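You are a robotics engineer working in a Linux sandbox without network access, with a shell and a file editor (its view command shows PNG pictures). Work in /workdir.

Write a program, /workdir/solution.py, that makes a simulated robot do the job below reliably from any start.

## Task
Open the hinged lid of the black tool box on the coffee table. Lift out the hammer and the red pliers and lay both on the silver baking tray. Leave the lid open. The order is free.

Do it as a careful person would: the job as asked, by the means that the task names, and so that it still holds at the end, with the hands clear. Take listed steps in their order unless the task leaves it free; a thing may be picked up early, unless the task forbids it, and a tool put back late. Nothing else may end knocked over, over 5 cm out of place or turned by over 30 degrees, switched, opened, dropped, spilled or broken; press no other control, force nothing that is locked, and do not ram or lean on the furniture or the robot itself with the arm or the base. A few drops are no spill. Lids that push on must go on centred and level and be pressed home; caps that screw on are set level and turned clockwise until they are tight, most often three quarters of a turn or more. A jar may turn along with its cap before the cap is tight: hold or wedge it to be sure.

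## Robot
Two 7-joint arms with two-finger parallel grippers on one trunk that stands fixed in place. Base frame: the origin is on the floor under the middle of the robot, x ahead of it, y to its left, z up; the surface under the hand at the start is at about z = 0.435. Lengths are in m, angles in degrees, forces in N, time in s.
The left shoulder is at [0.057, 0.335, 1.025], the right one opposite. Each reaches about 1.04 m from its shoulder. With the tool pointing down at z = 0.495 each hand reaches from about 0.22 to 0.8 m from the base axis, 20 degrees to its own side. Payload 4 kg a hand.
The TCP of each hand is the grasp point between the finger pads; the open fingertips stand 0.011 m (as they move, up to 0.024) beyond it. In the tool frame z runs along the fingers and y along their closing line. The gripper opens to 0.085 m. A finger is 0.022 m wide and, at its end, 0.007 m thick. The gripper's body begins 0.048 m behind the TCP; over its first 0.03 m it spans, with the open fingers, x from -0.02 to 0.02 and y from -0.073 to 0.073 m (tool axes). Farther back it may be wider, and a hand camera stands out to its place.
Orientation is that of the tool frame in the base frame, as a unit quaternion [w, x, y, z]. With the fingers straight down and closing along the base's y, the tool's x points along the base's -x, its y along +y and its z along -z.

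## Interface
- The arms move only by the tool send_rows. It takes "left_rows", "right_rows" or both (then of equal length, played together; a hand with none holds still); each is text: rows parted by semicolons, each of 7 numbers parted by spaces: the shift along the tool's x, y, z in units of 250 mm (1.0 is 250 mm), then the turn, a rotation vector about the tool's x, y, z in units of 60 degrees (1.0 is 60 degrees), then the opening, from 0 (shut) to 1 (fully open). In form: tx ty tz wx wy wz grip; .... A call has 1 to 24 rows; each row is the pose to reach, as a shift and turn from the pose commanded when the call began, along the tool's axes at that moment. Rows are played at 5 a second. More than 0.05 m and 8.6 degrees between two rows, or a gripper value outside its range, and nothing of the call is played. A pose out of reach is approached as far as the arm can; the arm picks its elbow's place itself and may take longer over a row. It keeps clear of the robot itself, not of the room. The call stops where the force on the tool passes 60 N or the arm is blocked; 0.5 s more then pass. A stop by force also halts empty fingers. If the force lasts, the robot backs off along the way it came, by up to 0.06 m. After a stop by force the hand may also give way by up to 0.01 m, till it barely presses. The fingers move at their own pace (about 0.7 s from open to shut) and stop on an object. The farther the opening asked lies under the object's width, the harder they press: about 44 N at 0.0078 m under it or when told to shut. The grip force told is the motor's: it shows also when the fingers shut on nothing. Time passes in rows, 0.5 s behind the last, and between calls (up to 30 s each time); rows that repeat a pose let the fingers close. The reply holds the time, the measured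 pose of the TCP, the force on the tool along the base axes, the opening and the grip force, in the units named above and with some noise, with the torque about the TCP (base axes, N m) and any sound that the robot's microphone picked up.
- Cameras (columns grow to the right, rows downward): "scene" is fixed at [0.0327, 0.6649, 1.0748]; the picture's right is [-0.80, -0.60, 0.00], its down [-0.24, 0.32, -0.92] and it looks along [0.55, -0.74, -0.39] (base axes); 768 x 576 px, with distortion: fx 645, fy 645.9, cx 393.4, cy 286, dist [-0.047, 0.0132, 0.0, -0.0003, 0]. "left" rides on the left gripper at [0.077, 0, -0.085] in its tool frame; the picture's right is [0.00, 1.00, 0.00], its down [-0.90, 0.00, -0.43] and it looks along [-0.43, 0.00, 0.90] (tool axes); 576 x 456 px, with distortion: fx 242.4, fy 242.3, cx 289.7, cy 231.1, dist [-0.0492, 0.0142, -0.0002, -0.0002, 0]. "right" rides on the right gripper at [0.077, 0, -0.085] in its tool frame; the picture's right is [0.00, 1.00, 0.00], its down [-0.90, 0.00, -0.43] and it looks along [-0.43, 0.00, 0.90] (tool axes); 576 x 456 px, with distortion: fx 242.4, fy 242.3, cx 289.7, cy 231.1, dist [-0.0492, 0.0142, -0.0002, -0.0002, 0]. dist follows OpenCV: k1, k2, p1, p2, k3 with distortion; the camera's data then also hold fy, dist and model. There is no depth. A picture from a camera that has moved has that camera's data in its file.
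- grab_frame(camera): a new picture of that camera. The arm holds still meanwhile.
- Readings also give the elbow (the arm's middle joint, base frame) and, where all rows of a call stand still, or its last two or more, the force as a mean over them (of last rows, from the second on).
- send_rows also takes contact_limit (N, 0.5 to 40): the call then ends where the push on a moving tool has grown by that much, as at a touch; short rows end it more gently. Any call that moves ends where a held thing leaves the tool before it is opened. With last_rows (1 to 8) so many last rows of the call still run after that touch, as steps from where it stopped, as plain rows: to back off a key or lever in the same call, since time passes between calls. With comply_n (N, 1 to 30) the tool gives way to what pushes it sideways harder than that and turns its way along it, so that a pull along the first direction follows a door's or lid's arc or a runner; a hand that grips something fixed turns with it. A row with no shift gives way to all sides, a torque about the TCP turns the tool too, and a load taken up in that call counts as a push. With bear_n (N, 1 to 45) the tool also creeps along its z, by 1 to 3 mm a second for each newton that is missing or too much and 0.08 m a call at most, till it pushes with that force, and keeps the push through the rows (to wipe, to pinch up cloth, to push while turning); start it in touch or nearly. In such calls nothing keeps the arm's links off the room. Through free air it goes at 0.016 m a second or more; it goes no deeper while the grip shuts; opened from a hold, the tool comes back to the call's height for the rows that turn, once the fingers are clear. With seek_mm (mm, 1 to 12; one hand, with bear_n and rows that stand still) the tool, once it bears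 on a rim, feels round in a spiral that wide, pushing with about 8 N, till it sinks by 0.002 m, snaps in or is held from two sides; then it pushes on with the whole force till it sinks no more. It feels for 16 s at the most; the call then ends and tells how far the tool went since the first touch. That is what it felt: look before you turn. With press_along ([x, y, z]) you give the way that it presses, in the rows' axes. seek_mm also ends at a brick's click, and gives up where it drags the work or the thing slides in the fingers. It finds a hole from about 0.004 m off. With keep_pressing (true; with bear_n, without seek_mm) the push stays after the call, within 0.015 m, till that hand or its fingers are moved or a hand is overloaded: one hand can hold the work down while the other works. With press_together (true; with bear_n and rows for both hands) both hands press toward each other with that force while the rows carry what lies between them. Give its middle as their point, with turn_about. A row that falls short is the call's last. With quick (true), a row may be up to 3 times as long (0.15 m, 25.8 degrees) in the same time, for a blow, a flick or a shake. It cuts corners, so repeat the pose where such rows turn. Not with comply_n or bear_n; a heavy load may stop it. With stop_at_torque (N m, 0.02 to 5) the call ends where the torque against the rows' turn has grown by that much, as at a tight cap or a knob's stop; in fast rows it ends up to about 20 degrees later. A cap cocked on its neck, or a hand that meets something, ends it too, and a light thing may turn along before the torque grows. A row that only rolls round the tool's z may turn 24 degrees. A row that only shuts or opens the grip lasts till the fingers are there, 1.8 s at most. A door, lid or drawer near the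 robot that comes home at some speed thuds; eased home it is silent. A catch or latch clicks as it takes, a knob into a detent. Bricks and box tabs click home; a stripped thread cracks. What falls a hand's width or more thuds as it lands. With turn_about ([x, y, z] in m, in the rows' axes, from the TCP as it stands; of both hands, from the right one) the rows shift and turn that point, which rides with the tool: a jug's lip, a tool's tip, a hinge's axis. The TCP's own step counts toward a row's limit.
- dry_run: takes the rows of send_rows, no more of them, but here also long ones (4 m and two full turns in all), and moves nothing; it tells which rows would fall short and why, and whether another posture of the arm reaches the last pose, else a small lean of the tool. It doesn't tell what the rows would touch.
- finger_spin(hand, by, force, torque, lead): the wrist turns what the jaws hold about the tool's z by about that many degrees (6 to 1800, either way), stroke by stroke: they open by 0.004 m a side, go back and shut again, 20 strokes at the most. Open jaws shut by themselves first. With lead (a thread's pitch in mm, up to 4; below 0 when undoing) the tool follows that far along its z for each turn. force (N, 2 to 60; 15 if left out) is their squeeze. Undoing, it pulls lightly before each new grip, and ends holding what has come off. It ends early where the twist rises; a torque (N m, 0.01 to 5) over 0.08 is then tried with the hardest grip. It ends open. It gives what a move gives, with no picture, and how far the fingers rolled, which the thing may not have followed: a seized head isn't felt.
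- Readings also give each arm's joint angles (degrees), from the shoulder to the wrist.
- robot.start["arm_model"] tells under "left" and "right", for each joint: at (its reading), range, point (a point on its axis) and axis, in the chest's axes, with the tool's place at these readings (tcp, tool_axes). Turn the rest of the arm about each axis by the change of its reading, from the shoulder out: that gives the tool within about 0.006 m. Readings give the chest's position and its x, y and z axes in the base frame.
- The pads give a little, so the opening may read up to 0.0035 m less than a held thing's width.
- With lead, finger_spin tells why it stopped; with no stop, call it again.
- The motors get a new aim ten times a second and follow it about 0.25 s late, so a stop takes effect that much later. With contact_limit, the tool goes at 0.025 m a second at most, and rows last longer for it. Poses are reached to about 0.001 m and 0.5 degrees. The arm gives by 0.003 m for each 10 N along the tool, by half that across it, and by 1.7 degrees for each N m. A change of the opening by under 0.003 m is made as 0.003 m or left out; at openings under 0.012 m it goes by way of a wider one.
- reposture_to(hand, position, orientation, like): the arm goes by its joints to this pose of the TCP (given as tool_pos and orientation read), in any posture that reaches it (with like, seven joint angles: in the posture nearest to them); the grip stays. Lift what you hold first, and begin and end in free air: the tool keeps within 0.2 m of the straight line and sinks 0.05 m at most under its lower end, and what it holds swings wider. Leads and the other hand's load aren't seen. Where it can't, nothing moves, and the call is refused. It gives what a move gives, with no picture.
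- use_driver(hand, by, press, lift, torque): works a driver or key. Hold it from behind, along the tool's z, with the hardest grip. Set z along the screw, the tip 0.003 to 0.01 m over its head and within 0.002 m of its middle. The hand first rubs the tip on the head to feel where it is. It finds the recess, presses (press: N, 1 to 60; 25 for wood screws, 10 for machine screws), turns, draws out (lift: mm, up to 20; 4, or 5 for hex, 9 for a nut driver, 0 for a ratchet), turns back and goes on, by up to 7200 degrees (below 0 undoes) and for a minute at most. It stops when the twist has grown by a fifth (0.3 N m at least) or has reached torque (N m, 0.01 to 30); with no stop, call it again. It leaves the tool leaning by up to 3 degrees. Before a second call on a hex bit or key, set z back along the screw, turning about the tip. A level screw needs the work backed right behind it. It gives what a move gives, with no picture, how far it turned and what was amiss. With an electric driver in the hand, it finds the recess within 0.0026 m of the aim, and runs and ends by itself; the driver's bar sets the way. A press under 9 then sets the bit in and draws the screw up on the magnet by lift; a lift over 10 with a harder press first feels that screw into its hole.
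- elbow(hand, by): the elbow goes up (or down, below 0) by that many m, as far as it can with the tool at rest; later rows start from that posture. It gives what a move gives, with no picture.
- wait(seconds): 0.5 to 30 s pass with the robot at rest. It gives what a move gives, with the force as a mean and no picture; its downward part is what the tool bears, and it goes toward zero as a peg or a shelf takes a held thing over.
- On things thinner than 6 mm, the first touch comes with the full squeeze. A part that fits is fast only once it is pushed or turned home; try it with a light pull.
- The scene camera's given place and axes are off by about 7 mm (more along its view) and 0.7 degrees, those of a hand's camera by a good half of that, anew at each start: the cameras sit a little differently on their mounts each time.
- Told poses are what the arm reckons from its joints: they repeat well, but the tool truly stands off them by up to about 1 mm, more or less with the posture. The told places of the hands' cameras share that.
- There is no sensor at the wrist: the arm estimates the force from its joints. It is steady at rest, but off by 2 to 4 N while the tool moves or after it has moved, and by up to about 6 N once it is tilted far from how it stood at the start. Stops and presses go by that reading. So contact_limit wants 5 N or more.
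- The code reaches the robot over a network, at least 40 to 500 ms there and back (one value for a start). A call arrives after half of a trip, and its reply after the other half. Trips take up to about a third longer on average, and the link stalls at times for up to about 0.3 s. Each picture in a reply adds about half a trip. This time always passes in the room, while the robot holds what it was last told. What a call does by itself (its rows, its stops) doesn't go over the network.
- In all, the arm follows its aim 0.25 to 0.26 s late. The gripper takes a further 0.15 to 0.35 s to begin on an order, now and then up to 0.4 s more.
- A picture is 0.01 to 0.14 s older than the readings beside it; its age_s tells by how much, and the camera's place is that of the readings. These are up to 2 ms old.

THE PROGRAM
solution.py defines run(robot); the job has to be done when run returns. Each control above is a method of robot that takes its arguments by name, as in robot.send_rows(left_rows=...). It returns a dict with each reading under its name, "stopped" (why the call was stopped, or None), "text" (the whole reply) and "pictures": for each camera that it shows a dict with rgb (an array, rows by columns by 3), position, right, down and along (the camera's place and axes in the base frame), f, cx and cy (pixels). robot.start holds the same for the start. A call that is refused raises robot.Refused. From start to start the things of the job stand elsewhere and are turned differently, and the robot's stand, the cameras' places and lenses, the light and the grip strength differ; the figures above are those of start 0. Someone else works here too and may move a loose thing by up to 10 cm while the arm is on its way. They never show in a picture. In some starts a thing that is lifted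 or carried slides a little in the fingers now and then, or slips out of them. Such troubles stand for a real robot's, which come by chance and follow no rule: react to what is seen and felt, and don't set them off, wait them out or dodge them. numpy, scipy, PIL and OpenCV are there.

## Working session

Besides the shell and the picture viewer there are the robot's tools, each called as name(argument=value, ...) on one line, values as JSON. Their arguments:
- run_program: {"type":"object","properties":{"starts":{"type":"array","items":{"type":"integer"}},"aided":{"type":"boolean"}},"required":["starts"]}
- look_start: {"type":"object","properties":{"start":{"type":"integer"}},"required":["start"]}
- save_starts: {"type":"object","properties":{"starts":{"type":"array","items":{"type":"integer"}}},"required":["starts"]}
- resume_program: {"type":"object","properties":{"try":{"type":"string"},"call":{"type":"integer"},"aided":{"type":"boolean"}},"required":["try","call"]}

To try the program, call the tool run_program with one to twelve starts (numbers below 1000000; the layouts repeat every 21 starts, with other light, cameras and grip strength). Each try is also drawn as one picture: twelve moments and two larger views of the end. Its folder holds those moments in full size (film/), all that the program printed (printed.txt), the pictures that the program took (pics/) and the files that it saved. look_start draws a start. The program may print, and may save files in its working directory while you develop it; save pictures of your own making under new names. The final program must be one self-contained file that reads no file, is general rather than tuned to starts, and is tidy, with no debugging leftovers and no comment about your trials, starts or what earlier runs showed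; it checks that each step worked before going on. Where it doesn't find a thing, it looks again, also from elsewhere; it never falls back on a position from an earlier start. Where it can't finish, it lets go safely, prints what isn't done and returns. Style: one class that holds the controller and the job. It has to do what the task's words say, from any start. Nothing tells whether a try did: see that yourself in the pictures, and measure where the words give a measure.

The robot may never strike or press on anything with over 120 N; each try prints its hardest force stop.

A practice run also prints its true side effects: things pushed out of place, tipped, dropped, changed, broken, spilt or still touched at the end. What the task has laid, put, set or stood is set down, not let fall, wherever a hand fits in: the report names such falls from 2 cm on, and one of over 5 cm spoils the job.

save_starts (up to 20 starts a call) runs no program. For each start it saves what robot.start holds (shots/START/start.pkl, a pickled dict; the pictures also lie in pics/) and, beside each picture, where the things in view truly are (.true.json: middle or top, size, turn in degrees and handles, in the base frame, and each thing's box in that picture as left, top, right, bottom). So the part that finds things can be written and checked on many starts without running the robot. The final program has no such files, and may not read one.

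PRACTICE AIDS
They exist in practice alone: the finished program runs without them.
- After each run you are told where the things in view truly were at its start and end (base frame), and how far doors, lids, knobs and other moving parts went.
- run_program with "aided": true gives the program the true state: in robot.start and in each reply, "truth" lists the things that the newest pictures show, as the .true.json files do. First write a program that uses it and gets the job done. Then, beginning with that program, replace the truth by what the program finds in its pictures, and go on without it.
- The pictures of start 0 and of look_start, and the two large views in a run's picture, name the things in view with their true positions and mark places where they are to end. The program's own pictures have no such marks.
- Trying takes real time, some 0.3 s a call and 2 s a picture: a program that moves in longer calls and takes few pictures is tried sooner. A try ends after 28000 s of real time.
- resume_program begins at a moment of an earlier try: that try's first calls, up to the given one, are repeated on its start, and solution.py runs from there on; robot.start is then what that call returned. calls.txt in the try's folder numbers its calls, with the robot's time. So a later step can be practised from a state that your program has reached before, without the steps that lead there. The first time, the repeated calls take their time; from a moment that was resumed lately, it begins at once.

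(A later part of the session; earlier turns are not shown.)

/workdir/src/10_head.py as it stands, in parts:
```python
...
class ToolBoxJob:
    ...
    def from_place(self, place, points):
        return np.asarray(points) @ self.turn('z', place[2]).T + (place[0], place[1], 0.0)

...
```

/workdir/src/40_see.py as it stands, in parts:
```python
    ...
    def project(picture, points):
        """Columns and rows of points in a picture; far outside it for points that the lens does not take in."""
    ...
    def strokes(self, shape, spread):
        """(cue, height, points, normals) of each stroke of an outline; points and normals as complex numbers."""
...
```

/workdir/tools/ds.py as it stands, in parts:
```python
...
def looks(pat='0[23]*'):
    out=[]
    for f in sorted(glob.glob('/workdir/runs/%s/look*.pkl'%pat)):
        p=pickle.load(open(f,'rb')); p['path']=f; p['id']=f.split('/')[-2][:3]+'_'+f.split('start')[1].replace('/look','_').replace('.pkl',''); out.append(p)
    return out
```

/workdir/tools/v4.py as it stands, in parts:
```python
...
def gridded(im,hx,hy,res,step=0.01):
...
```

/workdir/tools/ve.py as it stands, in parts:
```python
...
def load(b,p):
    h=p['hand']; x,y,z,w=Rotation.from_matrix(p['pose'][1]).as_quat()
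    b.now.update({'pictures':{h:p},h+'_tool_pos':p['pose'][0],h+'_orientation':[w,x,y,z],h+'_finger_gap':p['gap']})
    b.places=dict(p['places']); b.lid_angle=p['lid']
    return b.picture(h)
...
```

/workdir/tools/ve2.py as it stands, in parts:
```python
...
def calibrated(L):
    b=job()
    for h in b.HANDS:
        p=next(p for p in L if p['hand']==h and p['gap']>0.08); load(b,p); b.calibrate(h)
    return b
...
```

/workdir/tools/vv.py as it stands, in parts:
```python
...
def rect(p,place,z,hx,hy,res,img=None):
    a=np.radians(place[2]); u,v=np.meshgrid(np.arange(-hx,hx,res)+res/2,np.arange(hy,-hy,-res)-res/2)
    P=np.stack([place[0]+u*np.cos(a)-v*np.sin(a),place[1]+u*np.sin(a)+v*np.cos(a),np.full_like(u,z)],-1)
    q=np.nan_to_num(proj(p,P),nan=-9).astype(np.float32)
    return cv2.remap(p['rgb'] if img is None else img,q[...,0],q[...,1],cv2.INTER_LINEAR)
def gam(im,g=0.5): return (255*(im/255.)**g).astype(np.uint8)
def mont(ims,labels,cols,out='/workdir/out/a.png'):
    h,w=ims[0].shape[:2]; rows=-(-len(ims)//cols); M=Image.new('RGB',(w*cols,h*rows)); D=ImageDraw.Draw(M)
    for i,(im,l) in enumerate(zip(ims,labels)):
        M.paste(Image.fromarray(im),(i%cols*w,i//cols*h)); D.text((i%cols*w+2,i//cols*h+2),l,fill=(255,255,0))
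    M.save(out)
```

```bash
cd /workdir/tools; cat > ve4.py <<'EOF'
import pickle,sys,numpy as np
np.set_printoptions(precision=2,suppress=True,linewidth=220)
def good(e): return e is not None and np.hypot(*e[:2])<15 and abs(e[2])<6
def low(f,share):
    s,v=f[3]; ok=v>0.3
    if ok.sum()<len(v)*0.4: return 0
    x=np.sort(s[ok]/v[ok]); return x[:max(1,int(round(len(x)*share)))].mean()
for s in sys.argv[1].split(','):
    R=pickle.load(open('/workdir/out/res_%s_%s.pkl'%(s,sys.argv[2]),'rb'))
    for k in sorted({r['kind'] for r in R}):
        S=[r for r in R if r['kind']==k]
        T=[(max([f for f in r['fits'] if good(f[1])],key=lambda f:f[2]),r['id']) for r in S if r['off'] is None and any(good(f[1]) for f in r['fits'])]
        F=[(f,r['id']) for r in S for f in r['fits'] if f[1] is None or np.hypot(*f[1][:2])>25 or abs(f[1][2])>30]
        print('==',s,k,len(T),len(F))
        if not T: continue
        A=np.array([np.where(f[3][1]>0.3,f[3][0]/np.maximum(f[3][1],0.01),np.nan) for f,_ in T])
        print('  stroke median',np.nanmedian(A,0)); print('  stroke 5%    ',np.nanpercentile(A,5,axis=0)); print('  seen',np.mean([f[3][1] for f,_ in T],0))
        for name,m in (('q',lambda f:f[0]),('tot',lambda f:f[2]),('half',lambda f:low(f,0.5)),('quart',lambda f:low(f,0.25))):
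            t=sorted((round(float(m(f)),2),i) for f,i in T); u=sorted(((round(float(m(f)),2),i) for f,i in F),reverse=True)
            print('  ',name,'true',t[:3],'med',t[len(t)//2][0],'false',u[:3])
EOF
python3 ve4.py lid,rim,tray,hammer,pliers far 2>/dev/null
```

```text
== lid start 24 69
  stroke median [0.15 0.36 0.03 0.46 0.41 0.43 0.44 0.43 0.18 0.15 0.55 0.58 0.21 0.13 0.22 0.03]
  stroke 5%     [ 0.05  0.08 -0.12  0.28  0.23  0.27  0.02  0.08 -0.02  0.01  0.48  0.44  0.06 -0.23  0.13 -0.11]
  seen [1.   0.8  0.94 0.93 0.87 0.55 0.88 0.87 0.95 0.7  0.91 0.91 0.97 0.97 0.98 0.98]
   q true [(0.24, '030_131_01'), (0.24, '030_134_01'), (0.24, '030_141_01')] med 0.29 false [(0.26, '030_136_01'), (0.24, '028_125_01'), (0.23, '028_125_01')]
   tot true [(0.17, '028_126_01'), (0.18, '028_118_01'), (0.19, '028_125_01')] med 0.25 false [(0.26, '030_136_01'), (0.23, '028_125_01'), (0.22, '028_114_01')]
   half true [(0.06, '028_107_01'), (0.06, '028_111_01'), (0.08, '028_118_01')] med 0.12 false [(0.08, '030_129_01'), (0.07, '028_125_01'), (0.06, '030_143_01')]
   quart true [(-0.05, '028_111_01'), (-0.04, '028_107_01'), (-0.04, '030_136_01')] med 0.04 false [(0.01, '030_141_01'), (0.01, '028_106_01'), (-0.0, '030_142_01')]
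== lid survey 48 247
  stroke median [0.35 0.42 0.35 0.36 0.43 0.44 0.44 0.44 0.22 0.17 0.48 0.53 0.26 0.12 0.31 0.16]
  stroke 5%     [0.29 0.28 0.21 0.23 0.11 0.24 0.32 0.34 0.12 0.09 0.31 0.37 0.19 0.02 0.26 0.09]
  seen [1. 1. 1. 1. 1. 1. 1. 1. 1. 1. 1. 1. 1. 1. 1. 1.]
   q true [(0.27, '028_107_08'), (0.29, '028_112_08'), (0.3, '030_136_08')] med 0.34 false [(0.25, '028_125_04'), (0.24, '030_137_11'), (0.24, '030_137_11')]
   tot true [(0.27, '028_107_08'), (0.29, '028_112_08'), (0.3, '030_136_08')] med 0.34 false [(0.23, '030_139_04'), (0.23, '030_137_11'), (0.23, '030_131_04')]
   half true [(0.15, '028_107_08'), (0.18, '028_111_08'), (0.18, '030_137_08')] med 0.23 false [(0.11, '030_142_04'), (0.11, '030_131_04'), (0.1, '030_139_04')]
   quart true [(0.09, '028_109_04'), (0.11, '028_107_08'), (0.11, '030_127_04')] med 0.16 false [(0.03, '028_123_11'), (0.02, '030_142_21'), (0.02, '030_142_04')]
== rim start 0 120
== rim survey 36 381
  stroke median [0.38 0.27 0.36 0.25 0.34 0.46 0.47 0.5 ]
  stroke 5%     [0.31 0.17 0.25 0.16 0.17 0.18 0.38 0.37]
  seen [1. 1. 1. 1. 1. 1. 1. 1.]
   q true [(0.27, '028_111_17'), (0.28, '028_111_11'), (0.28, '030_139_11')] med 0.36 false [(0.46, '028_106_08'), (0.45, '028_109_08'), (0.43, '028_118_11')]
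   tot true [(0.27, '028_111_17'), (0.28, '028_111_11'), (0.28, '030_139_11')] med 0.36 false [(0.39, '028_125_08'), (0.39, '028_125_08'), (0.39, '028_125_04')]
   half true [(0.19, '028_111_11'), (0.19, '030_139_11'), (0.2, '028_111_17')] med 0.28 false [(0.41, '028_109_08'), (0.4, '028_106_08'), (0.39, '028_109_04')]
   quart true [(0.12, '030_139_11'), (0.15, '028_114_11'), (0.15, '028_114_21')] med 0.24 false [(0.39, '028_109_08'), (0.39, '028_106_08'), (0.37, '028_109_04')]
== tray start 0 120
== tray survey 50 123
  stroke median [0.31 0.26 0.28 0.24 0.46 0.43 0.34 0.35 0.34 0.27 0.31 0.28 0.45 0.47 0.19 0.23]
  stroke 5%     [0.07 0.04 0.15 0.15 0.37 0.32 0.28 0.29 0.15 0.12 0.22 0.15 0.35 0.31 0.05 0.08]
  seen [0.93 1.   1.   1.   1.   1.   1.   1.   0.98 1.   1.   1.   1.   1.   1.   1.  ]
   q true [(0.28, '028_106_16'), (0.28, '028_109_03'), (0.28, '028_120_43')] med 0.31 false [(0.28, '030_136_16'), (0.28, '030_136_16'), (0.28, '030_136_03')]
   tot true [(0.26, '028_106_16'), (0.27, '028_120_43'), (0.27, '028_123_16')] med 0.31 false [(0.28, '030_136_16'), (0.24, '030_127_16'), (0.23, '030_142_03')]
   half true [(0.17, '028_112_16'), (0.17, '028_120_43'), (0.17, '028_123_16')] med 0.23 false [(0.09, '030_134_03'), (0.08, '030_139_16'), (0.08, '030_139_16')]
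   quart true [(0.08, '028_112_16'), (0.08, '028_120_43'), (0.1, '028_123_16')] med 0.17 false [(0.03, '028_119_23'), (0.02, '030_142_03'), (0.02, '030_142_03')]
== hammer survey 63 401
  stroke median [0.81 0.87 0.82 0.84 0.82 0.86 0.27 0.33 0.22 0.18]
  stroke 5%     [ 0.74  0.78  0.64  0.67  0.69  0.78 -0.01  0.    0.12  0.02]
  seen [1. 1. 1. 1. 1. 1. 1. 1. 1. 1.]
   q true [(0.56, '028_112_28'), (0.57, '028_111_12'), (0.57, '028_112_16')] med 0.64 false [(0.64, '028_118_32'), (0.64, '028_118_28'), (0.64, '028_118_20')]
   tot true [(0.56, '028_112_28'), (0.57, '028_111_12'), (0.57, '028_112_16')] med 0.64 false [(0.64, '028_118_32'), (0.64, '028_118_28'), (0.64, '028_118_20')]
   half true [(0.2, '028_119_23'), (0.22, '030_129_16'), (0.22, '030_129_28')] med 0.36 false [(0.45, '028_119_16'), (0.45, '028_109_17'), (0.44, '030_139_16')]
   quart true [(-0.02, '030_139_16'), (-0.02, '030_145_16'), (-0.01, '028_111_16')] med 0.14 false [(0.39, '028_112_12'), (0.36, '028_119_16'), (0.36, '028_109_17')]
== pliers survey 92 297
  stroke median [0.82 0.87 0.87 0.86 0.45 0.39]
  stroke 5%     [ 0.67 -0.04  0.72  0.02  0.15  0.1 ]
  seen [0.99 0.94 1.   0.97 1.   0.98]
   q true [(0.32, '028_111_25'), (0.32, '028_112_28'), (0.33, '028_120_58')] med 0.73 false [(0.72, '028_106_16'), (0.69, '030_127_16'), (0.67, '030_127_16')]
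   tot true [(0.24, '028_120_43'), (0.32, '028_111_25'), (0.32, '028_112_28')] med 0.73 false [(0.54, '030_137_12'), (0.54, '030_129_20'), (0.54, '028_125_12')]
   half true [(-0.06, '028_120_43'), (-0.02, '028_120_58'), (-0.0, '028_111_25')] med 0.55 false [(0.63, '030_127_16'), (0.63, '028_114_21'), (0.61, '030_127_16')]
   quart true [(-0.18, '028_120_43'), (-0.12, '028_111_25'), (-0.07, '028_112_28')] med 0.43 false [(0.62, '030_127_16'), (0.62, '028_114_21'), (0.59, '030_127_16')]
```

```bash
cd /workdir/tools; cat > v8.py <<'EOF'
from ve2 import *
def draw(b,p,shape,pl,S=2,spread=0,im=None,col=(0,255,0)):
    pic=load(b,p)
    if im is None: im=cv2.resize(gam(p['rgb'],0.7),None,fx=S,fy=S,interpolation=cv2.INTER_CUBIC)
    for cue,h,pts,n in b.strokes(shape,spread):
        c,r=b.project(pic,b.from_place(pl,np.c_[pts.real,pts.imag,np.full(len(pts),h)]))
        for u,v in zip(c,r): cv2.circle(im,(int(u*S+S/2),int(v*S+S/2)),1,col,-1)
    return im
def show(items,cols=3,f=0.45,far='far'):
    ims=[];lab=[]
    for shape,i in items:
        r=next(r for r in pickle.load(open('/workdir/out/res_%s_%s.pkl'%(shape,far),'rb')) if r['id']==i)
        L=looks(i[:3]+'_start'+i.split('_')[1]); b=calibrated(L); p=next(p for p in L if p['id']==i)
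        bad=[f for f in r['fits'] if f[1] is None or np.hypot(*f[1][:2])>25 or abs(f[1][2])>30]; fb=max(bad,key=lambda f:f[0])
        im=draw(b,p,shape,fb[4],col=(255,0,0)); print(i,shape,'false',fb[1],fb[3][0].round(2),fb[3][1].round(1))
        g=[f for f in r['fits'] if f[1] is not None and np.hypot(*f[1][:2])<15 and abs(f[1][2])<6]
        if g: g=max(g,key=lambda f:f[2]); draw(b,p,shape,g[4],im=im); print('    true',g[3][0].round(2))
        ims.append(cv2.resize(im,None,fx=f,fy=f,interpolation=cv2.INTER_AREA)); lab.append(i+shape)
    mont(ims,lab,cols)
if __name__=='__main__':
    show([('rim','028_109_08'),('rim','028_118_11'),('hammer','028_118_32'),('hammer','028_106_17'),('pliers','028_106_16'),('hammer','030_129_28')],2,0.62)
EOF
python3 v8.py
```

```text
028_109_08 rim false None [0.43 0.45 0.16 0.25 0.5  0.48 0.   0.  ] [1.  1.  0.5 0.6 1.  1.  0.  0. ]
028_118_11 rim false [-45.809 195.383   0.688] [0.47 0.33 0.53 0.18 0.48 0.48 0.03 0.13] [1. 1. 1. 1. 1. 1. 0. 0.]
    true [0.39 0.23 0.31 0.21 0.26 0.29 0.52 0.51]
028_118_32 hammer false [-26.434  -1.177   0.38 ] [0.73 0.75 0.81 0.81 0.77 0.78 0.38 0.35 0.37 0.34] [1. 1. 1. 1. 1. 1. 1. 1. 1. 1.]
    true [0.81 0.87 0.86 0.86 0.8  0.8  0.25 0.38 0.22 0.32]
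028_106_17 hammer false None [0.35 0.88 0.24 0.38 0.6  0.78 0.04 0.06 0.01 0.13] [1.  1.  0.4 1.  1.  1.  0.  1.  0.  0.4]
028_106_16 pliers false [  74.215   -1.31  -177.451] [ 0.51  0.58  0.38  0.66 -0.   -0.  ] [0.6 0.9 0.6 0.8 0.  0. ]
    true [0.59 0.58 0.79 0.44 0.51 0.27]
030_129_28 hammer false [  36.943    1.309 -179.398] [ 0.66  0.58 -0.3  -0.29  0.66  0.63  0.47  0.41  0.52  0.54] [1. 1. 1. 1. 1. 1. 1. 1. 1. 1.]
    true [ 0.86  0.87  0.64  0.66  0.83  0.87 -0.    0.18  0.13  0.15]
```

View /workdir/out/a.png

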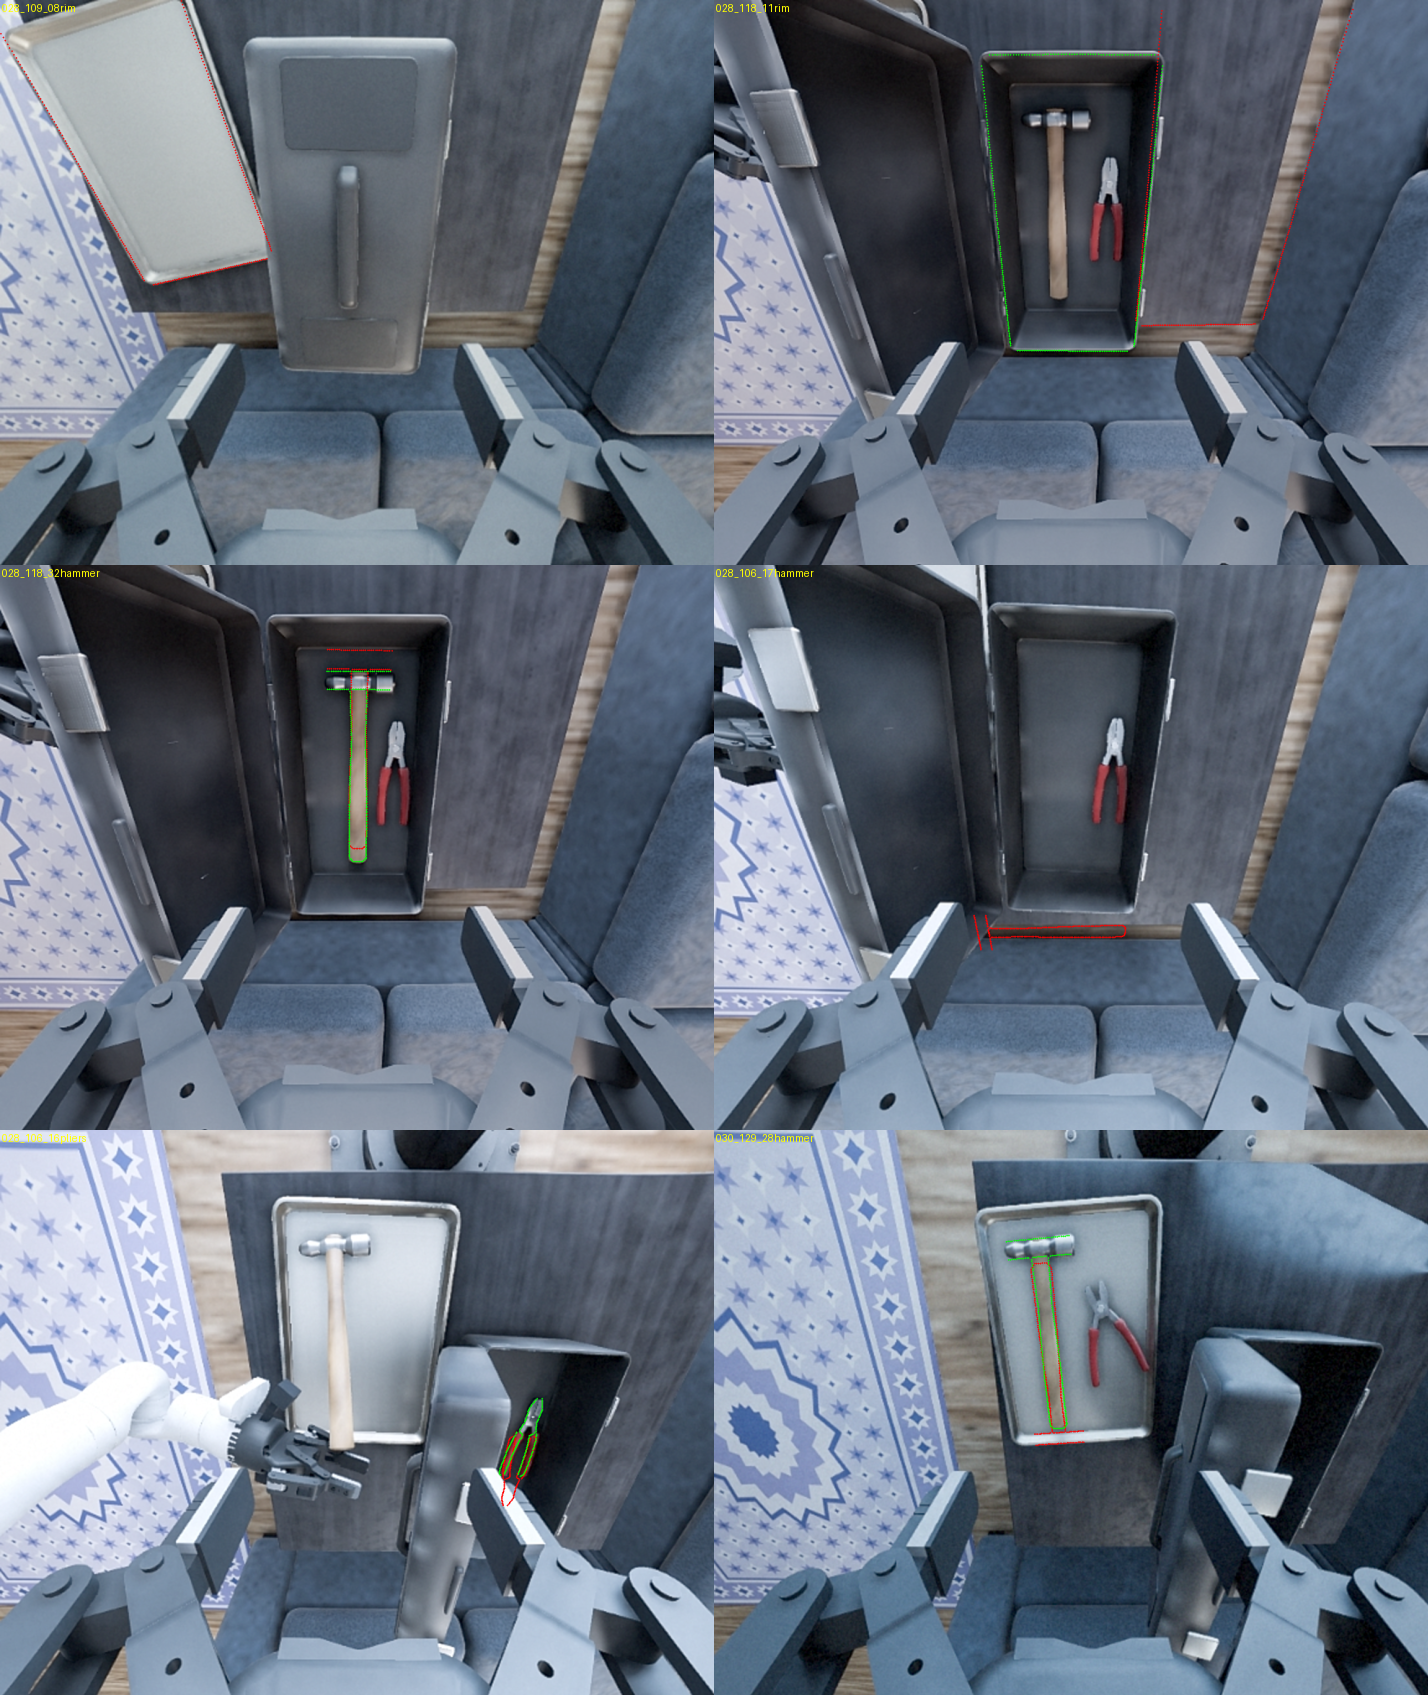

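```bash
cd /workdir/tools; cat > v9.py <<'EOF'
from ve2 import *
from v4 import gridded
R=[r for r in pickle.load(open('/workdir/out/res_rim_far.pkl','rb')) if r['err'] is not None and np.hypot(*r['err'][:2])<15]
ims={0.759:[],0.559:[],0.439:[]}
for r in R[:40]:
    i=r['id']; L=looks(i[:3]+'_start'+i.split('_')[1]); b=calibrated(L); p=next(p for p in L if p['id']==i); pic=load(b,p)
    for z in ims:
        c=np.r_[b.from_place(r['place'],(0,-0.1 if z>0.7 else 0,0))[:2],r['place'][2]]
        ims[z].append(rect(pic,c,z,0.22,0.15,0.0006))
out=[gridded(gam(np.median(ims[z],0).astype(np.uint8),0.55),0.22,0.15,0.0006) for z in ims]
R=[r for r in pickle.load(open('/workdir/out/res_lid_far.pkl','rb')) if r['kind']=='survey' and r['id'].endswith('04') and r['err'] is not None]
A=[]
for r in R:
    i=r['id']; L=looks(i[:3]+'_start'+i.split('_')[1]); b=calibrated(L); p=next(p for p in L if p['id']==i); pic=load(b,p); A.append(rect(pic,r['place'],0.615,0.22,0.15,0.0006))
print(np.mean([r['err'] for r in R],0),np.std([r['err'] for r in R],0))
out.append(gridded(np.clip((np.median(A,0)-30)*2.2,0,255).astype(np.uint8),0.22,0.15,0.0006))
Image.fromarray(np.vstack([np.hstack(out[:2]),np.hstack(out[2:])])).save('/workdir/out/a.png')
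EOF
python3 v9.py
```

```text
[ 1.223 -1.799 -0.464] [2.394 1.453 0.235]
```

View /workdir/out/a.png

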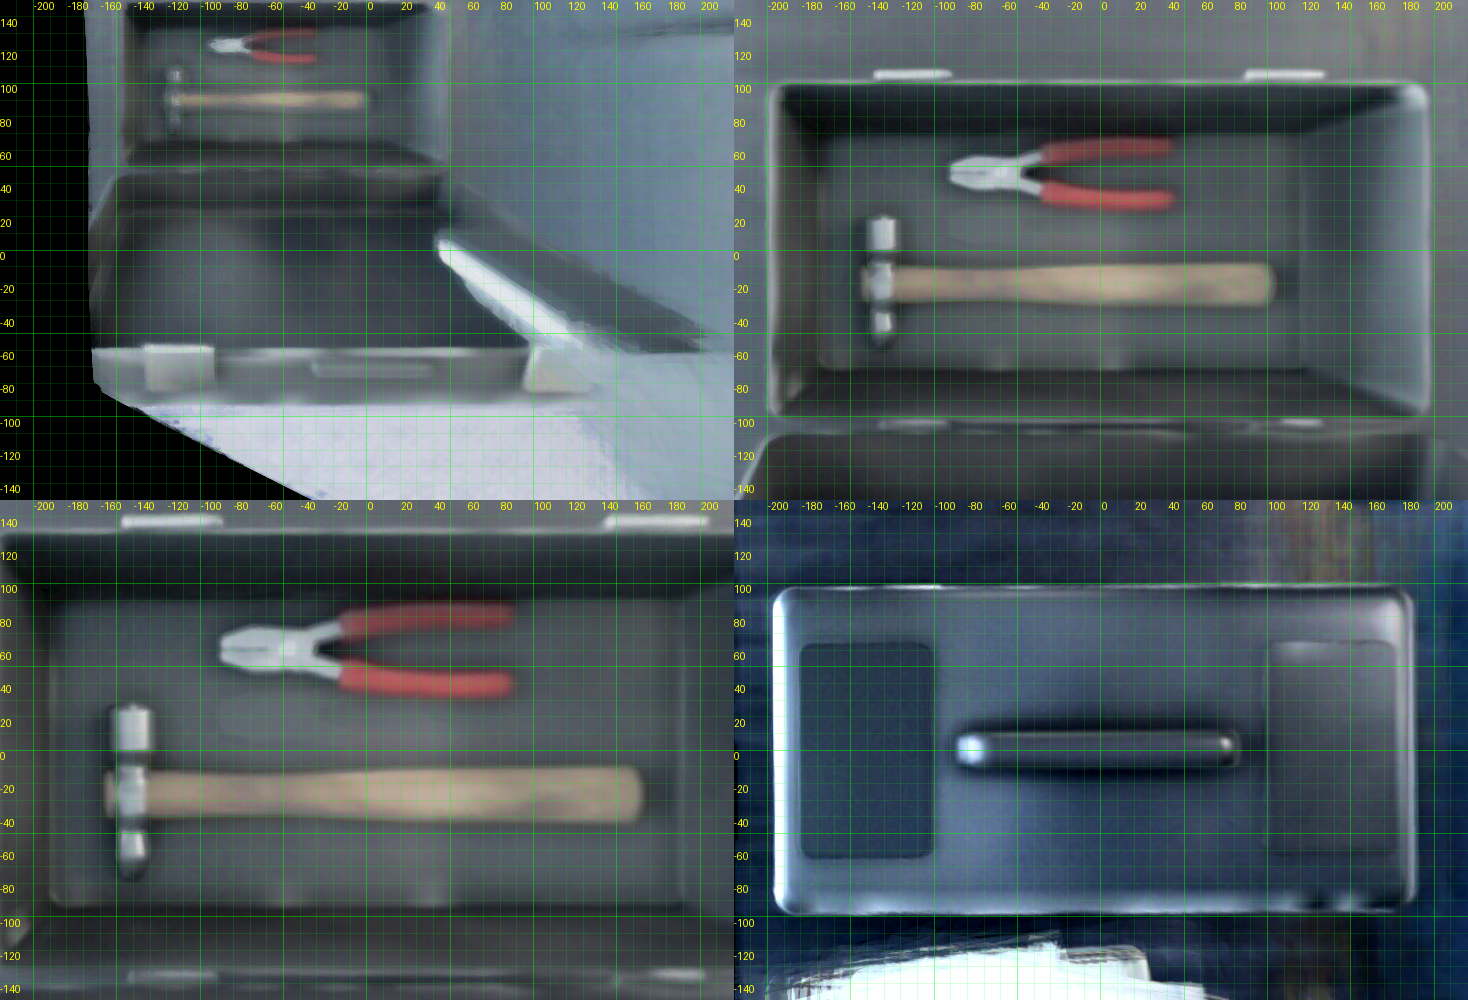

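```bash
cd /workdir && ls src tools && wc -l src/* && cat src/10_head.py src/20_arm.py
```

```text
src:
10_head.py
20_arm.py
30_move.py
40_see.py
41_truth.py
45_look.py
50_lid.py
60_tools.py
70_job.py
90_dev.py
99_run.py

tools:
base.py
d1.py
d2.py
d3.py
d4.py
d5.py
d6.py
ds.py
e1.py
e10.py
e2.py
e3.py
e4.py
e5.py
e6.py
e7.py
e8.py
e9.py
k1.py
k2.py
kin.py
layouts.py
mk.sh
mont.py
off.py
ov.py
p1.py
p2.py
p3.py
p4.py
p5.py
p6.py
p7.py
p8.py
rect.py
res.py
summ.py
t.py
v1.py
v2.py
v3.py
v4.py
v5.py
v6.py
v7.py
v8.py
v9.py
ve.py
ve2.py
ve3.py
ve4.py
vv.py
  144 src/10_head.py
  159 src/20_arm.py
  130 src/30_move.py
  148 src/40_see.py
   29 src/41_truth.py
   56 src/45_look.py
  108 src/50_lid.py
  238 src/60_tools.py
   42 src/70_job.py
   10 src/90_dev.py
    3 src/99_run.py
 1067 total
"""Open the tool box and lay the hammer and the pliers on the baking tray."""
import itertools
from collections import namedtuple

import cv2
import numpy as np
from scipy.ndimage import gaussian_filter, map_coordinates
from scipy.optimize import minimize
from scipy.spatial.distance import cdist
from scipy.spatial.transform import Rotation

# A hand's pose in a tool's frame, its opening before it shuts, and the width that it then holds.
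Grasp = namedtuple('Grasp', 'hand tool pose gap width')


class ToolBoxJob:
    """Controller and job. Lengths are in m, angles in degrees, forces in N.

    A pose is (position, rotation matrix); a place is (x, y, yaw) on the table.
    The box's x runs along its hinge and its y points to its front.
    A tool's x runs from its head to the end of its handles.
    """

    HANDS = ('left', 'right')
    DOWN = np.diag([-1.0, 1.0, -1.0])
    OPENING = 0.085
    TABLE = 0.435
    SAFE = 0.87                      # height at which a hand clears the open lid
    HOVER = 0.63                     # height from which a hand goes down by feel
    HOP = 0.035                      # lift for a short carry
    PARK = {'left': (0.42, 0.52, 0.96), 'right': (0.42, -0.52, 0.96)}
    MOTOR_TORQUE = np.array([36.5, 36.5, 36.5, 36.5, 8.3, 8.3, 8.3])
    LOWEST_ELBOW = 0.72
    ARM_LENGTH = 0.735               # from the shoulder to the wrist
    HAND_LENGTH = 0.31               # from the wrist to the TCP

    BOX_HALF = (0.2, 0.1)
    BOX_WALL = 0.005
    RIM = 0.559
    LID_TOP = 0.614
    BAR_TOP = 0.633
    HINGE = (0.0, -0.107, 0.559)
    LID_OPEN = 105.0
    LID_AJAR = 2.4
    FLOORS = {'box': ((0.178, 0.086), 0.439), 'tray': ((0.172, 0.112), 0.439)}   # half size and height

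    # Each tool as balls (x, y, radius), and its grips as (x, y, yaw, opening, width held).
    BODY = {'hammer': [(-0.142, y, 0.015) for y in np.linspace(-0.036, 0.036, 5)]
                      + [(x, 0.0, 0.015) for x in np.linspace(-0.12, 0.14, 14)],
            'pliers': [(x, 0.0, 0.012) for x in (-0.078, -0.06, -0.04)]
                      + [(x, y, 0.008) for x in np.linspace(-0.015, 0.072, 6) for y in (-0.019, 0.019)]}
    GRIPS = {'hammer': [(-0.095, 0.0, 0.0, 0.048, 0.025)],
             'pliers': [(0.008, -0.0175, -7.0, 0.028, 0.015), (0.008, 0.0175, 7.0, 0.028, 0.015)]}
    RIVET = -0.05                    # where the halves of the pliers are joined
    WEIGHT = {'hammer': 6.5, 'pliers': 3.0}
    WAIST = {'hammer': 0.013, 'pliers': 0.0075}      # height at which the handle is widest

    CELL = 0.002                     # grid on which pictures are laid out flat
    # What makes an edge: (mixes of log red, green and blue; a faint step per cell; 1 if it has a sign, else 2).
    CUES = {'any': (np.eye(3), 0.04, 2), 'red': ([(1, -1, 0)], 0.1, 1), 'tan': ([(0.5, 0.5, -1)], 0.04, 1)}
    # Outlines as (mirrorings, strokes). A stroke is (cue, height, corners in mm), with the cue on its left.
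    SIDES, QUARTERS = ((1, 1), (1, -1)), ((1, 1), (1, -1), (-1, 1), (-1, -1))
    OUTLINES = {
        'lid': (QUARTERS, [('any', 0.605, [(0, 101), (185, 101)]), ('any', 0.605, [(197, 0), (197, 90)]),
                           ('any', 0.615, [(99, 0), (99, 60), (105, 66), (170, 66)]), ('any', 0.622, [(0, 11), (75, 11)])]),
        'rim': (QUARTERS, [('any', 0.559, [(0, 100), (188, 100)]), ('any', 0.559, [(198, 0), (198, 90)])]),
        'tray': (QUARTERS, [('any', 0.452, [(0, 136), (180, 136)]), ('any', 0.452, [(196, 0), (196, 120)]),
                            ('any', 0.439, [(0, 120), (170, 120)]), ('any', 0.439, [(179, 0), (179, 110)])]),
        'hammer': (SIDES, [('tan', 0.453, [(-10, 13), (-60, 10.8), (-128, 12.5)]), ('tan', 0.453, [(-131, 10), (-131, 0)]),
                           ('tan', 0.453, [(157, 0), (157, 9), (150, 15.5), (50, 14.8), (-10, 13)]),
                           ('any', 0.453, [(-131, 16), (-131, 46)]), ('any', 0.453, [(-155, 0), (-155, 46)])]),
        'pliers': (SIDES, [('red', 0.448, [(84, 21), (80, 26.5), (60, 27.2), (25, 26), (0, 23.8), (-16, 20)]),
                           ('red', 0.448, [(-18, 15), (-12, 7), (20, 12), (50, 13.5), (80, 14.5)]),
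                           ('any', 0.448, [(-88, 5), (-68, 12.8), (-40, 12), (-22, 16)])])}

    def __init__(self, robot):
        self.robot = robot
        self.now = dict(robot.start)
        self.grip = {hand: 1.0 for hand in self.HANDS}
        self.arms = {hand: self.read_arm(hand) for hand in self.HANDS}
        self.shapes = {}
        self.places = {}
        self.laid = set()
        self.lid_angle = 0.0
        self.backing = None

    # ------------------------------------------------------------ geometry

    @staticmethod
    def turn(axis, degrees):
        """Rotation about 'x', 'y', 'z' or a unit vector."""
        x, y, z = np.eye(3)['xyz'.index(axis)] if isinstance(axis, str) else axis
        cross = np.array([[0, -z, y], [z, 0, -x], [-y, x, 0]])
        angle = np.radians(degrees)
        return np.eye(3) + np.sin(angle) * cross + (1 - np.cos(angle)) * cross @ cross

    @staticmethod
    def rotvec(matrix):
        return np.degrees(Rotation.from_matrix(matrix).as_rotvec())

    @staticmethod
    def wrap(degrees, period=360.0):
        return (degrees + period / 2) % period - period / 2

    def from_place(self, place, points):
        return np.asarray(points) @ self.turn('z', place[2]).T + (place[0], place[1], 0.0)

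    def to_place(self, place, points):
        return (np.asarray(points) - (place[0], place[1], 0.0)) @ self.turn('z', place[2])

    def placed(self, place, position, rotation):
        """A pose given in a place's frame, in the base frame."""
        return self.from_place(place, position), self.turn('z', place[2]) @ rotation

    def carried_along(self, place, before, after):
        """Where a place ends up if what it lies on is moved."""
        x, y, _ = self.from_place(after, self.to_place(before, (place[0], place[1], 0.0)))
        return np.array([x, y, place[2] + after[2] - before[2]])

    @staticmethod
    def shifted(pose, by):
        return pose[0] + by, pose[1]

    @staticmethod
    def raised(pose, height):
        return np.array([pose[0][0], pose[0][1], height]), pose[1]

    @staticmethod
    def swung(pose, centre, rotation):
        return centre + rotation @ (pose[0] - centre), rotation @ pose[1]

    def between(self, start, ways, step, angle):
        """Poses from start through the ways, at most step and angle apart."""
        poses = []
        for end in ways:
            spin = self.rotvec(start[1].T @ end[1])
            count = int(np.ceil(max(np.linalg.norm(end[0] - start[0]) / step,
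                                    np.linalg.norm(spin) / angle, 1e-6)))
            for share in np.arange(1, count + 1) / count:
                part = Rotation.from_rotvec(spin * share, degrees=True).as_matrix()
                poses.append((start[0] + (end[0] - start[0]) * share, start[1] @ part))
            start = end
        return poses

    # ----------------------------------------------------------- arm model

    def read_arm(self, hand):
        model = self.now['arm_model'][hand]
        chest = np.array(self.now['chest position'])
        axes = np.array(self.now['chest axes']).T
        joint_axes = np.array(model['axis']) @ axes.T
        position, rotation = self.pose(hand)
        camera = self.now['pictures'][hand]
        return {'at': np.array(model['at']),
                'range': np.array(model['range']),
                'point': np.array(model['point']) @ axes.T + chest,
                'axis': joint_axes / np.linalg.norm(joint_axes, axis=1, keepdims=True),
                'tcp': axes @ model['tcp'] + chest,
                'tool': axes @ np.array(model['tool_axes']).T,
                'eye': rotation.T @ (camera['position'] - position),
                'eye error': np.zeros(3),
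                'gaze': rotation.T @ camera['along']}

    def forward(self, hand, joints):
        """The tool's pose, and a point and the axis of each joint."""
        arm = self.arms[hand]
        rotation, shift, points, axes = np.eye(3), np.zeros(3), [], []
        for point, axis, angle in zip(arm['point'], arm['axis'], joints - arm['at']):
            points.append(rotation @ point + shift)
            axes.append(rotation @ axis)
            rotation = rotation @ self.turn(axis, angle)
            shift = points[-1] - rotation @ point
        return (rotation @ arm['tcp'] + shift, rotation @ arm['tool']), np.array(points), np.array(axes)

    def solve(self, hand, pose, joints, hold_elbow=False):
        """Joint angles near the given ones that reach the pose, or None."""
        low, high = self.arms[hand]['range'].T + [[3.0], [-3.0]]
        joints, best, idle = np.clip(joints, low, high), np.inf, 0
        for _ in range(40):
            (position, rotation), points, axes = self.forward(hand, joints)
            miss = np.r_[pose[0] - position, 0.3 * np.radians(self.rotvec(pose[1] @ rotation.T))]
            size = np.linalg.norm(miss)
            if size < 5e-4:
                return joints
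            best, idle = (size, 0) if size < 0.97 * best else (best, idle + 1)
            if idle > 3:
                break
            jacobian = np.vstack([np.cross(axes, position - points).T, 0.3 * axes.T])
            if hold_elbow:
                jacobian[:, 2] = 0.0
            for _ in range(3):
                step = np.degrees(jacobian.T @ np.linalg.solve(jacobian @ jacobian.T + 1e-4 * np.eye(6), miss))
                stuck = ((joints >= high) & (step > 0)) | ((joints <= low) & (step < 0))
                if not stuck.any():
                    break
                jacobian[:, stuck] = 0.0
            joints = np.clip(joints + step * min(1.0, 25.0 / np.abs(step).max(initial=1e-9)), low, high)
        return None

    def postures(self, hand, pose):
        """Elbow-up postures that reach the pose."""
        found = []
        last_axis = self.arms[hand]['axis'][6] @ self.arms[hand]['tool'][:, 2]
        for elbow in (-30.0, -45.0, -60.0, -75.0, -10.0, 10.0, 35.0):
            for roll in (-90.0, 30.0, 150.0):
                joints = np.array([0.0, 75.0, elbow, 80.0, roll, 45.0, 0.0])
                joints[6] = last_axis * self.rotvec(self.forward(hand, joints)[0][1].T @ pose[1])[2]
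                joints = self.solve(hand, pose, joints, hold_elbow=True)
                if joints is not None:
                    mirrored = self.wrap(joints * [1, 1, 1, 1, 1, -1, 1] + [0, 0, 0, 0, 180, 0, 180])
                    found += [joints, self.solve(hand, pose, mirrored, hold_elbow=True)]
                    break
        return [joints for joints in found if joints is not None]

    def stretch(self, hand, poses):
        """A quick cost for reaching far; infinite if a pose is surely out of reach."""
        wrists = np.array([position - self.HAND_LENGTH * rotation[:, 2] for position, rotation in poses])
        share = np.linalg.norm(wrists - self.arms[hand]['point'][1], axis=1).max() / self.ARM_LENGTH
        return max(0.0, share - 0.9) * 8.0 if share < 0.99 else np.inf

    def strain(self, points, axes, pose, load):
        """The largest share of a motor's torque that the arm's weight and a load on the tool take up."""
        shoulder, elbow, wrist = points[1], points[3], points[5]
        torque = np.cross(pose[0] - points, load)
        for carriers, weight, centre in ((3, 22.9, (shoulder + elbow) / 2), (5, 15.8, (elbow + wrist) / 2),
                                         (7, 22.4, (wrist + pose[0]) / 2)):
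            torque[:carriers] += np.cross(centre - points[:carriers], (0.0, 0.0, -weight))
        return np.abs((torque * axes).sum(axis=1) / self.MOTOR_TORQUE).max()

    def follow(self, hand, joints, poses, loads):
        """The effort of following the poses from a posture (0 is easy), or None if the arm cannot."""
        limits = self.arms[hand]['range']
        effort = abs(joints[2] + 30.0) / 300.0
        margin, strain, room = 25.0, 0.7, 0.05
        for pose, load in zip(poses, loads):
            joints = self.solve(hand, pose, joints)
            if joints is None:
                return None
            _, points, axes = self.forward(hand, joints)
            links = np.vstack([np.linspace(points[5], points[3], 8), np.linspace(points[3], points[1], 6)])
            room = min(room, self.clearance(np.c_[links, np.full(len(links), 0.05)]))
            margin = min(margin, np.abs(joints[:, None] - limits).min())
            strain = max(strain, self.strain(points, axes, pose, load))
            if room < 0.012 or points[3, 2] < self.LOWEST_ELBOW:
                return None
        return effort + ((25.0 - margin) / 20.0) ** 2 + ((strain - 0.7) / 0.25) ** 2 + (0.05 - room) / 0.04

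    def ranked_postures(self, hand, ways, load):
        """(effort, posture at the first way) for following the ways, best first. The load acts from the second on."""
        free = [ways[0]] + self.between(ways[0], ways[1:2], 0.12, 22.0)[:-1]
        laden = ways[1:2] + self.between(ways[min(1, len(ways) - 1)], ways[2:], 0.12, 22.0)
        loads = [np.zeros(3)] * len(free) + [load] * len(laden)
        options = [(self.follow(hand, joints, free + laden, loads), joints) for joints in self.postures(hand, ways[0])]
        return sorted((option for option in options if option[0] is not None), key=lambda option: option[0])

    # ----------------------------------------------------------- clearance

    def tip_reach(self, gap):
        """How far the fingertips stand beyond the TCP at an opening."""
        return np.sqrt(0.0575 ** 2 - (gap / 2 - 0.0055) ** 2) - 0.033

    def hand_shape(self, hand, gap):
        """The hand as balls (x, y, z, radius) in the tool frame."""
        if (hand, gap) not in self.shapes:
            tip, half, share = self.tip_reach(gap), gap / 2, gap / self.OPENING
            joint = np.array([half + 0.0257, tip - 0.051])
            knuckle = np.array([0.0555 + 0.0066 * min(1.0, 1.7 * share), -0.063 - 0.024 * share])
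            outline = [(half + 0.0035, tip - back, 0.004) for back in (0.004, 0.012, 0.02, 0.03)]
            outline += [(half + 0.011, tip - 0.036, 0.006)]
            outline += [(*point, 0.007) for point in np.linspace(joint, knuckle, 4)]
            balls = [(x, side * y, z, r) for y, z, r in outline for side in (-1, 1) for x in (-0.007, 0.007)]
            balls += [(0.0, y, -0.068, 0.02) for y in (-0.025, 0.0, 0.025)]
            balls += [(0.0, 0.0, -back, 0.041) for back in np.arange(0.105, 0.29, 0.025)]
            balls += [(0.0, 0.0, -0.31, 0.055), (-0.036, 0.0, -0.09, 0.02), (-0.036, 0.0, -0.115, 0.02)]
            balls += [(0.056, y, -0.155, 0.028) for y in (-0.025, 0.0, 0.025)]
            balls += [(*(self.arms[hand]['eye'] - 0.016 * self.arms[hand]['gaze']), 0.025)]
            self.shapes[hand, gap] = np.array(balls)
        return self.shapes[hand, gap]

    @staticmethod
    def posed(balls, pose):
        return np.c_[balls[:, :3] @ pose[1].T + pose[0], balls[:, 3]]

    @staticmethod
    def block_distance(points, low, high):
        beyond = np.maximum(np.asarray(low) - points, points - np.asarray(high))
        return np.linalg.norm(np.maximum(beyond, 0.0), axis=1) + np.minimum(beyond.max(axis=1), 0.0)

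    def clearance(self, balls):
        """Least distance of the balls from the box's walls and its lid."""
        if 'box' not in self.places:
            return 1.0
        points = self.to_place(self.places['box'], balls[:, :3])
        (length, width), wall = self.BOX_HALF, self.BOX_WALL
        folded = np.c_[np.abs(points[:, :2]), points[:, 2]]
        on_lid = (points - self.HINGE) @ self.turn('x', self.lid_angle) + self.HINGE
        distance = np.min([
            self.block_distance(folded, (length - wall, -1.0, 0.0), (length, width, self.RIM)),
            self.block_distance(folded, (-1.0, width - wall, 0.0), (length, width, self.RIM)),
            self.block_distance(on_lid, (-length, -width, self.RIM), (length, width + 0.006, self.LID_TOP)),
            self.block_distance(on_lid, (-0.08, -0.011, self.RIM), (0.08, 0.011, self.BAR_TOP))], axis=0)
        return float((distance - balls[:, 3]).min())
```

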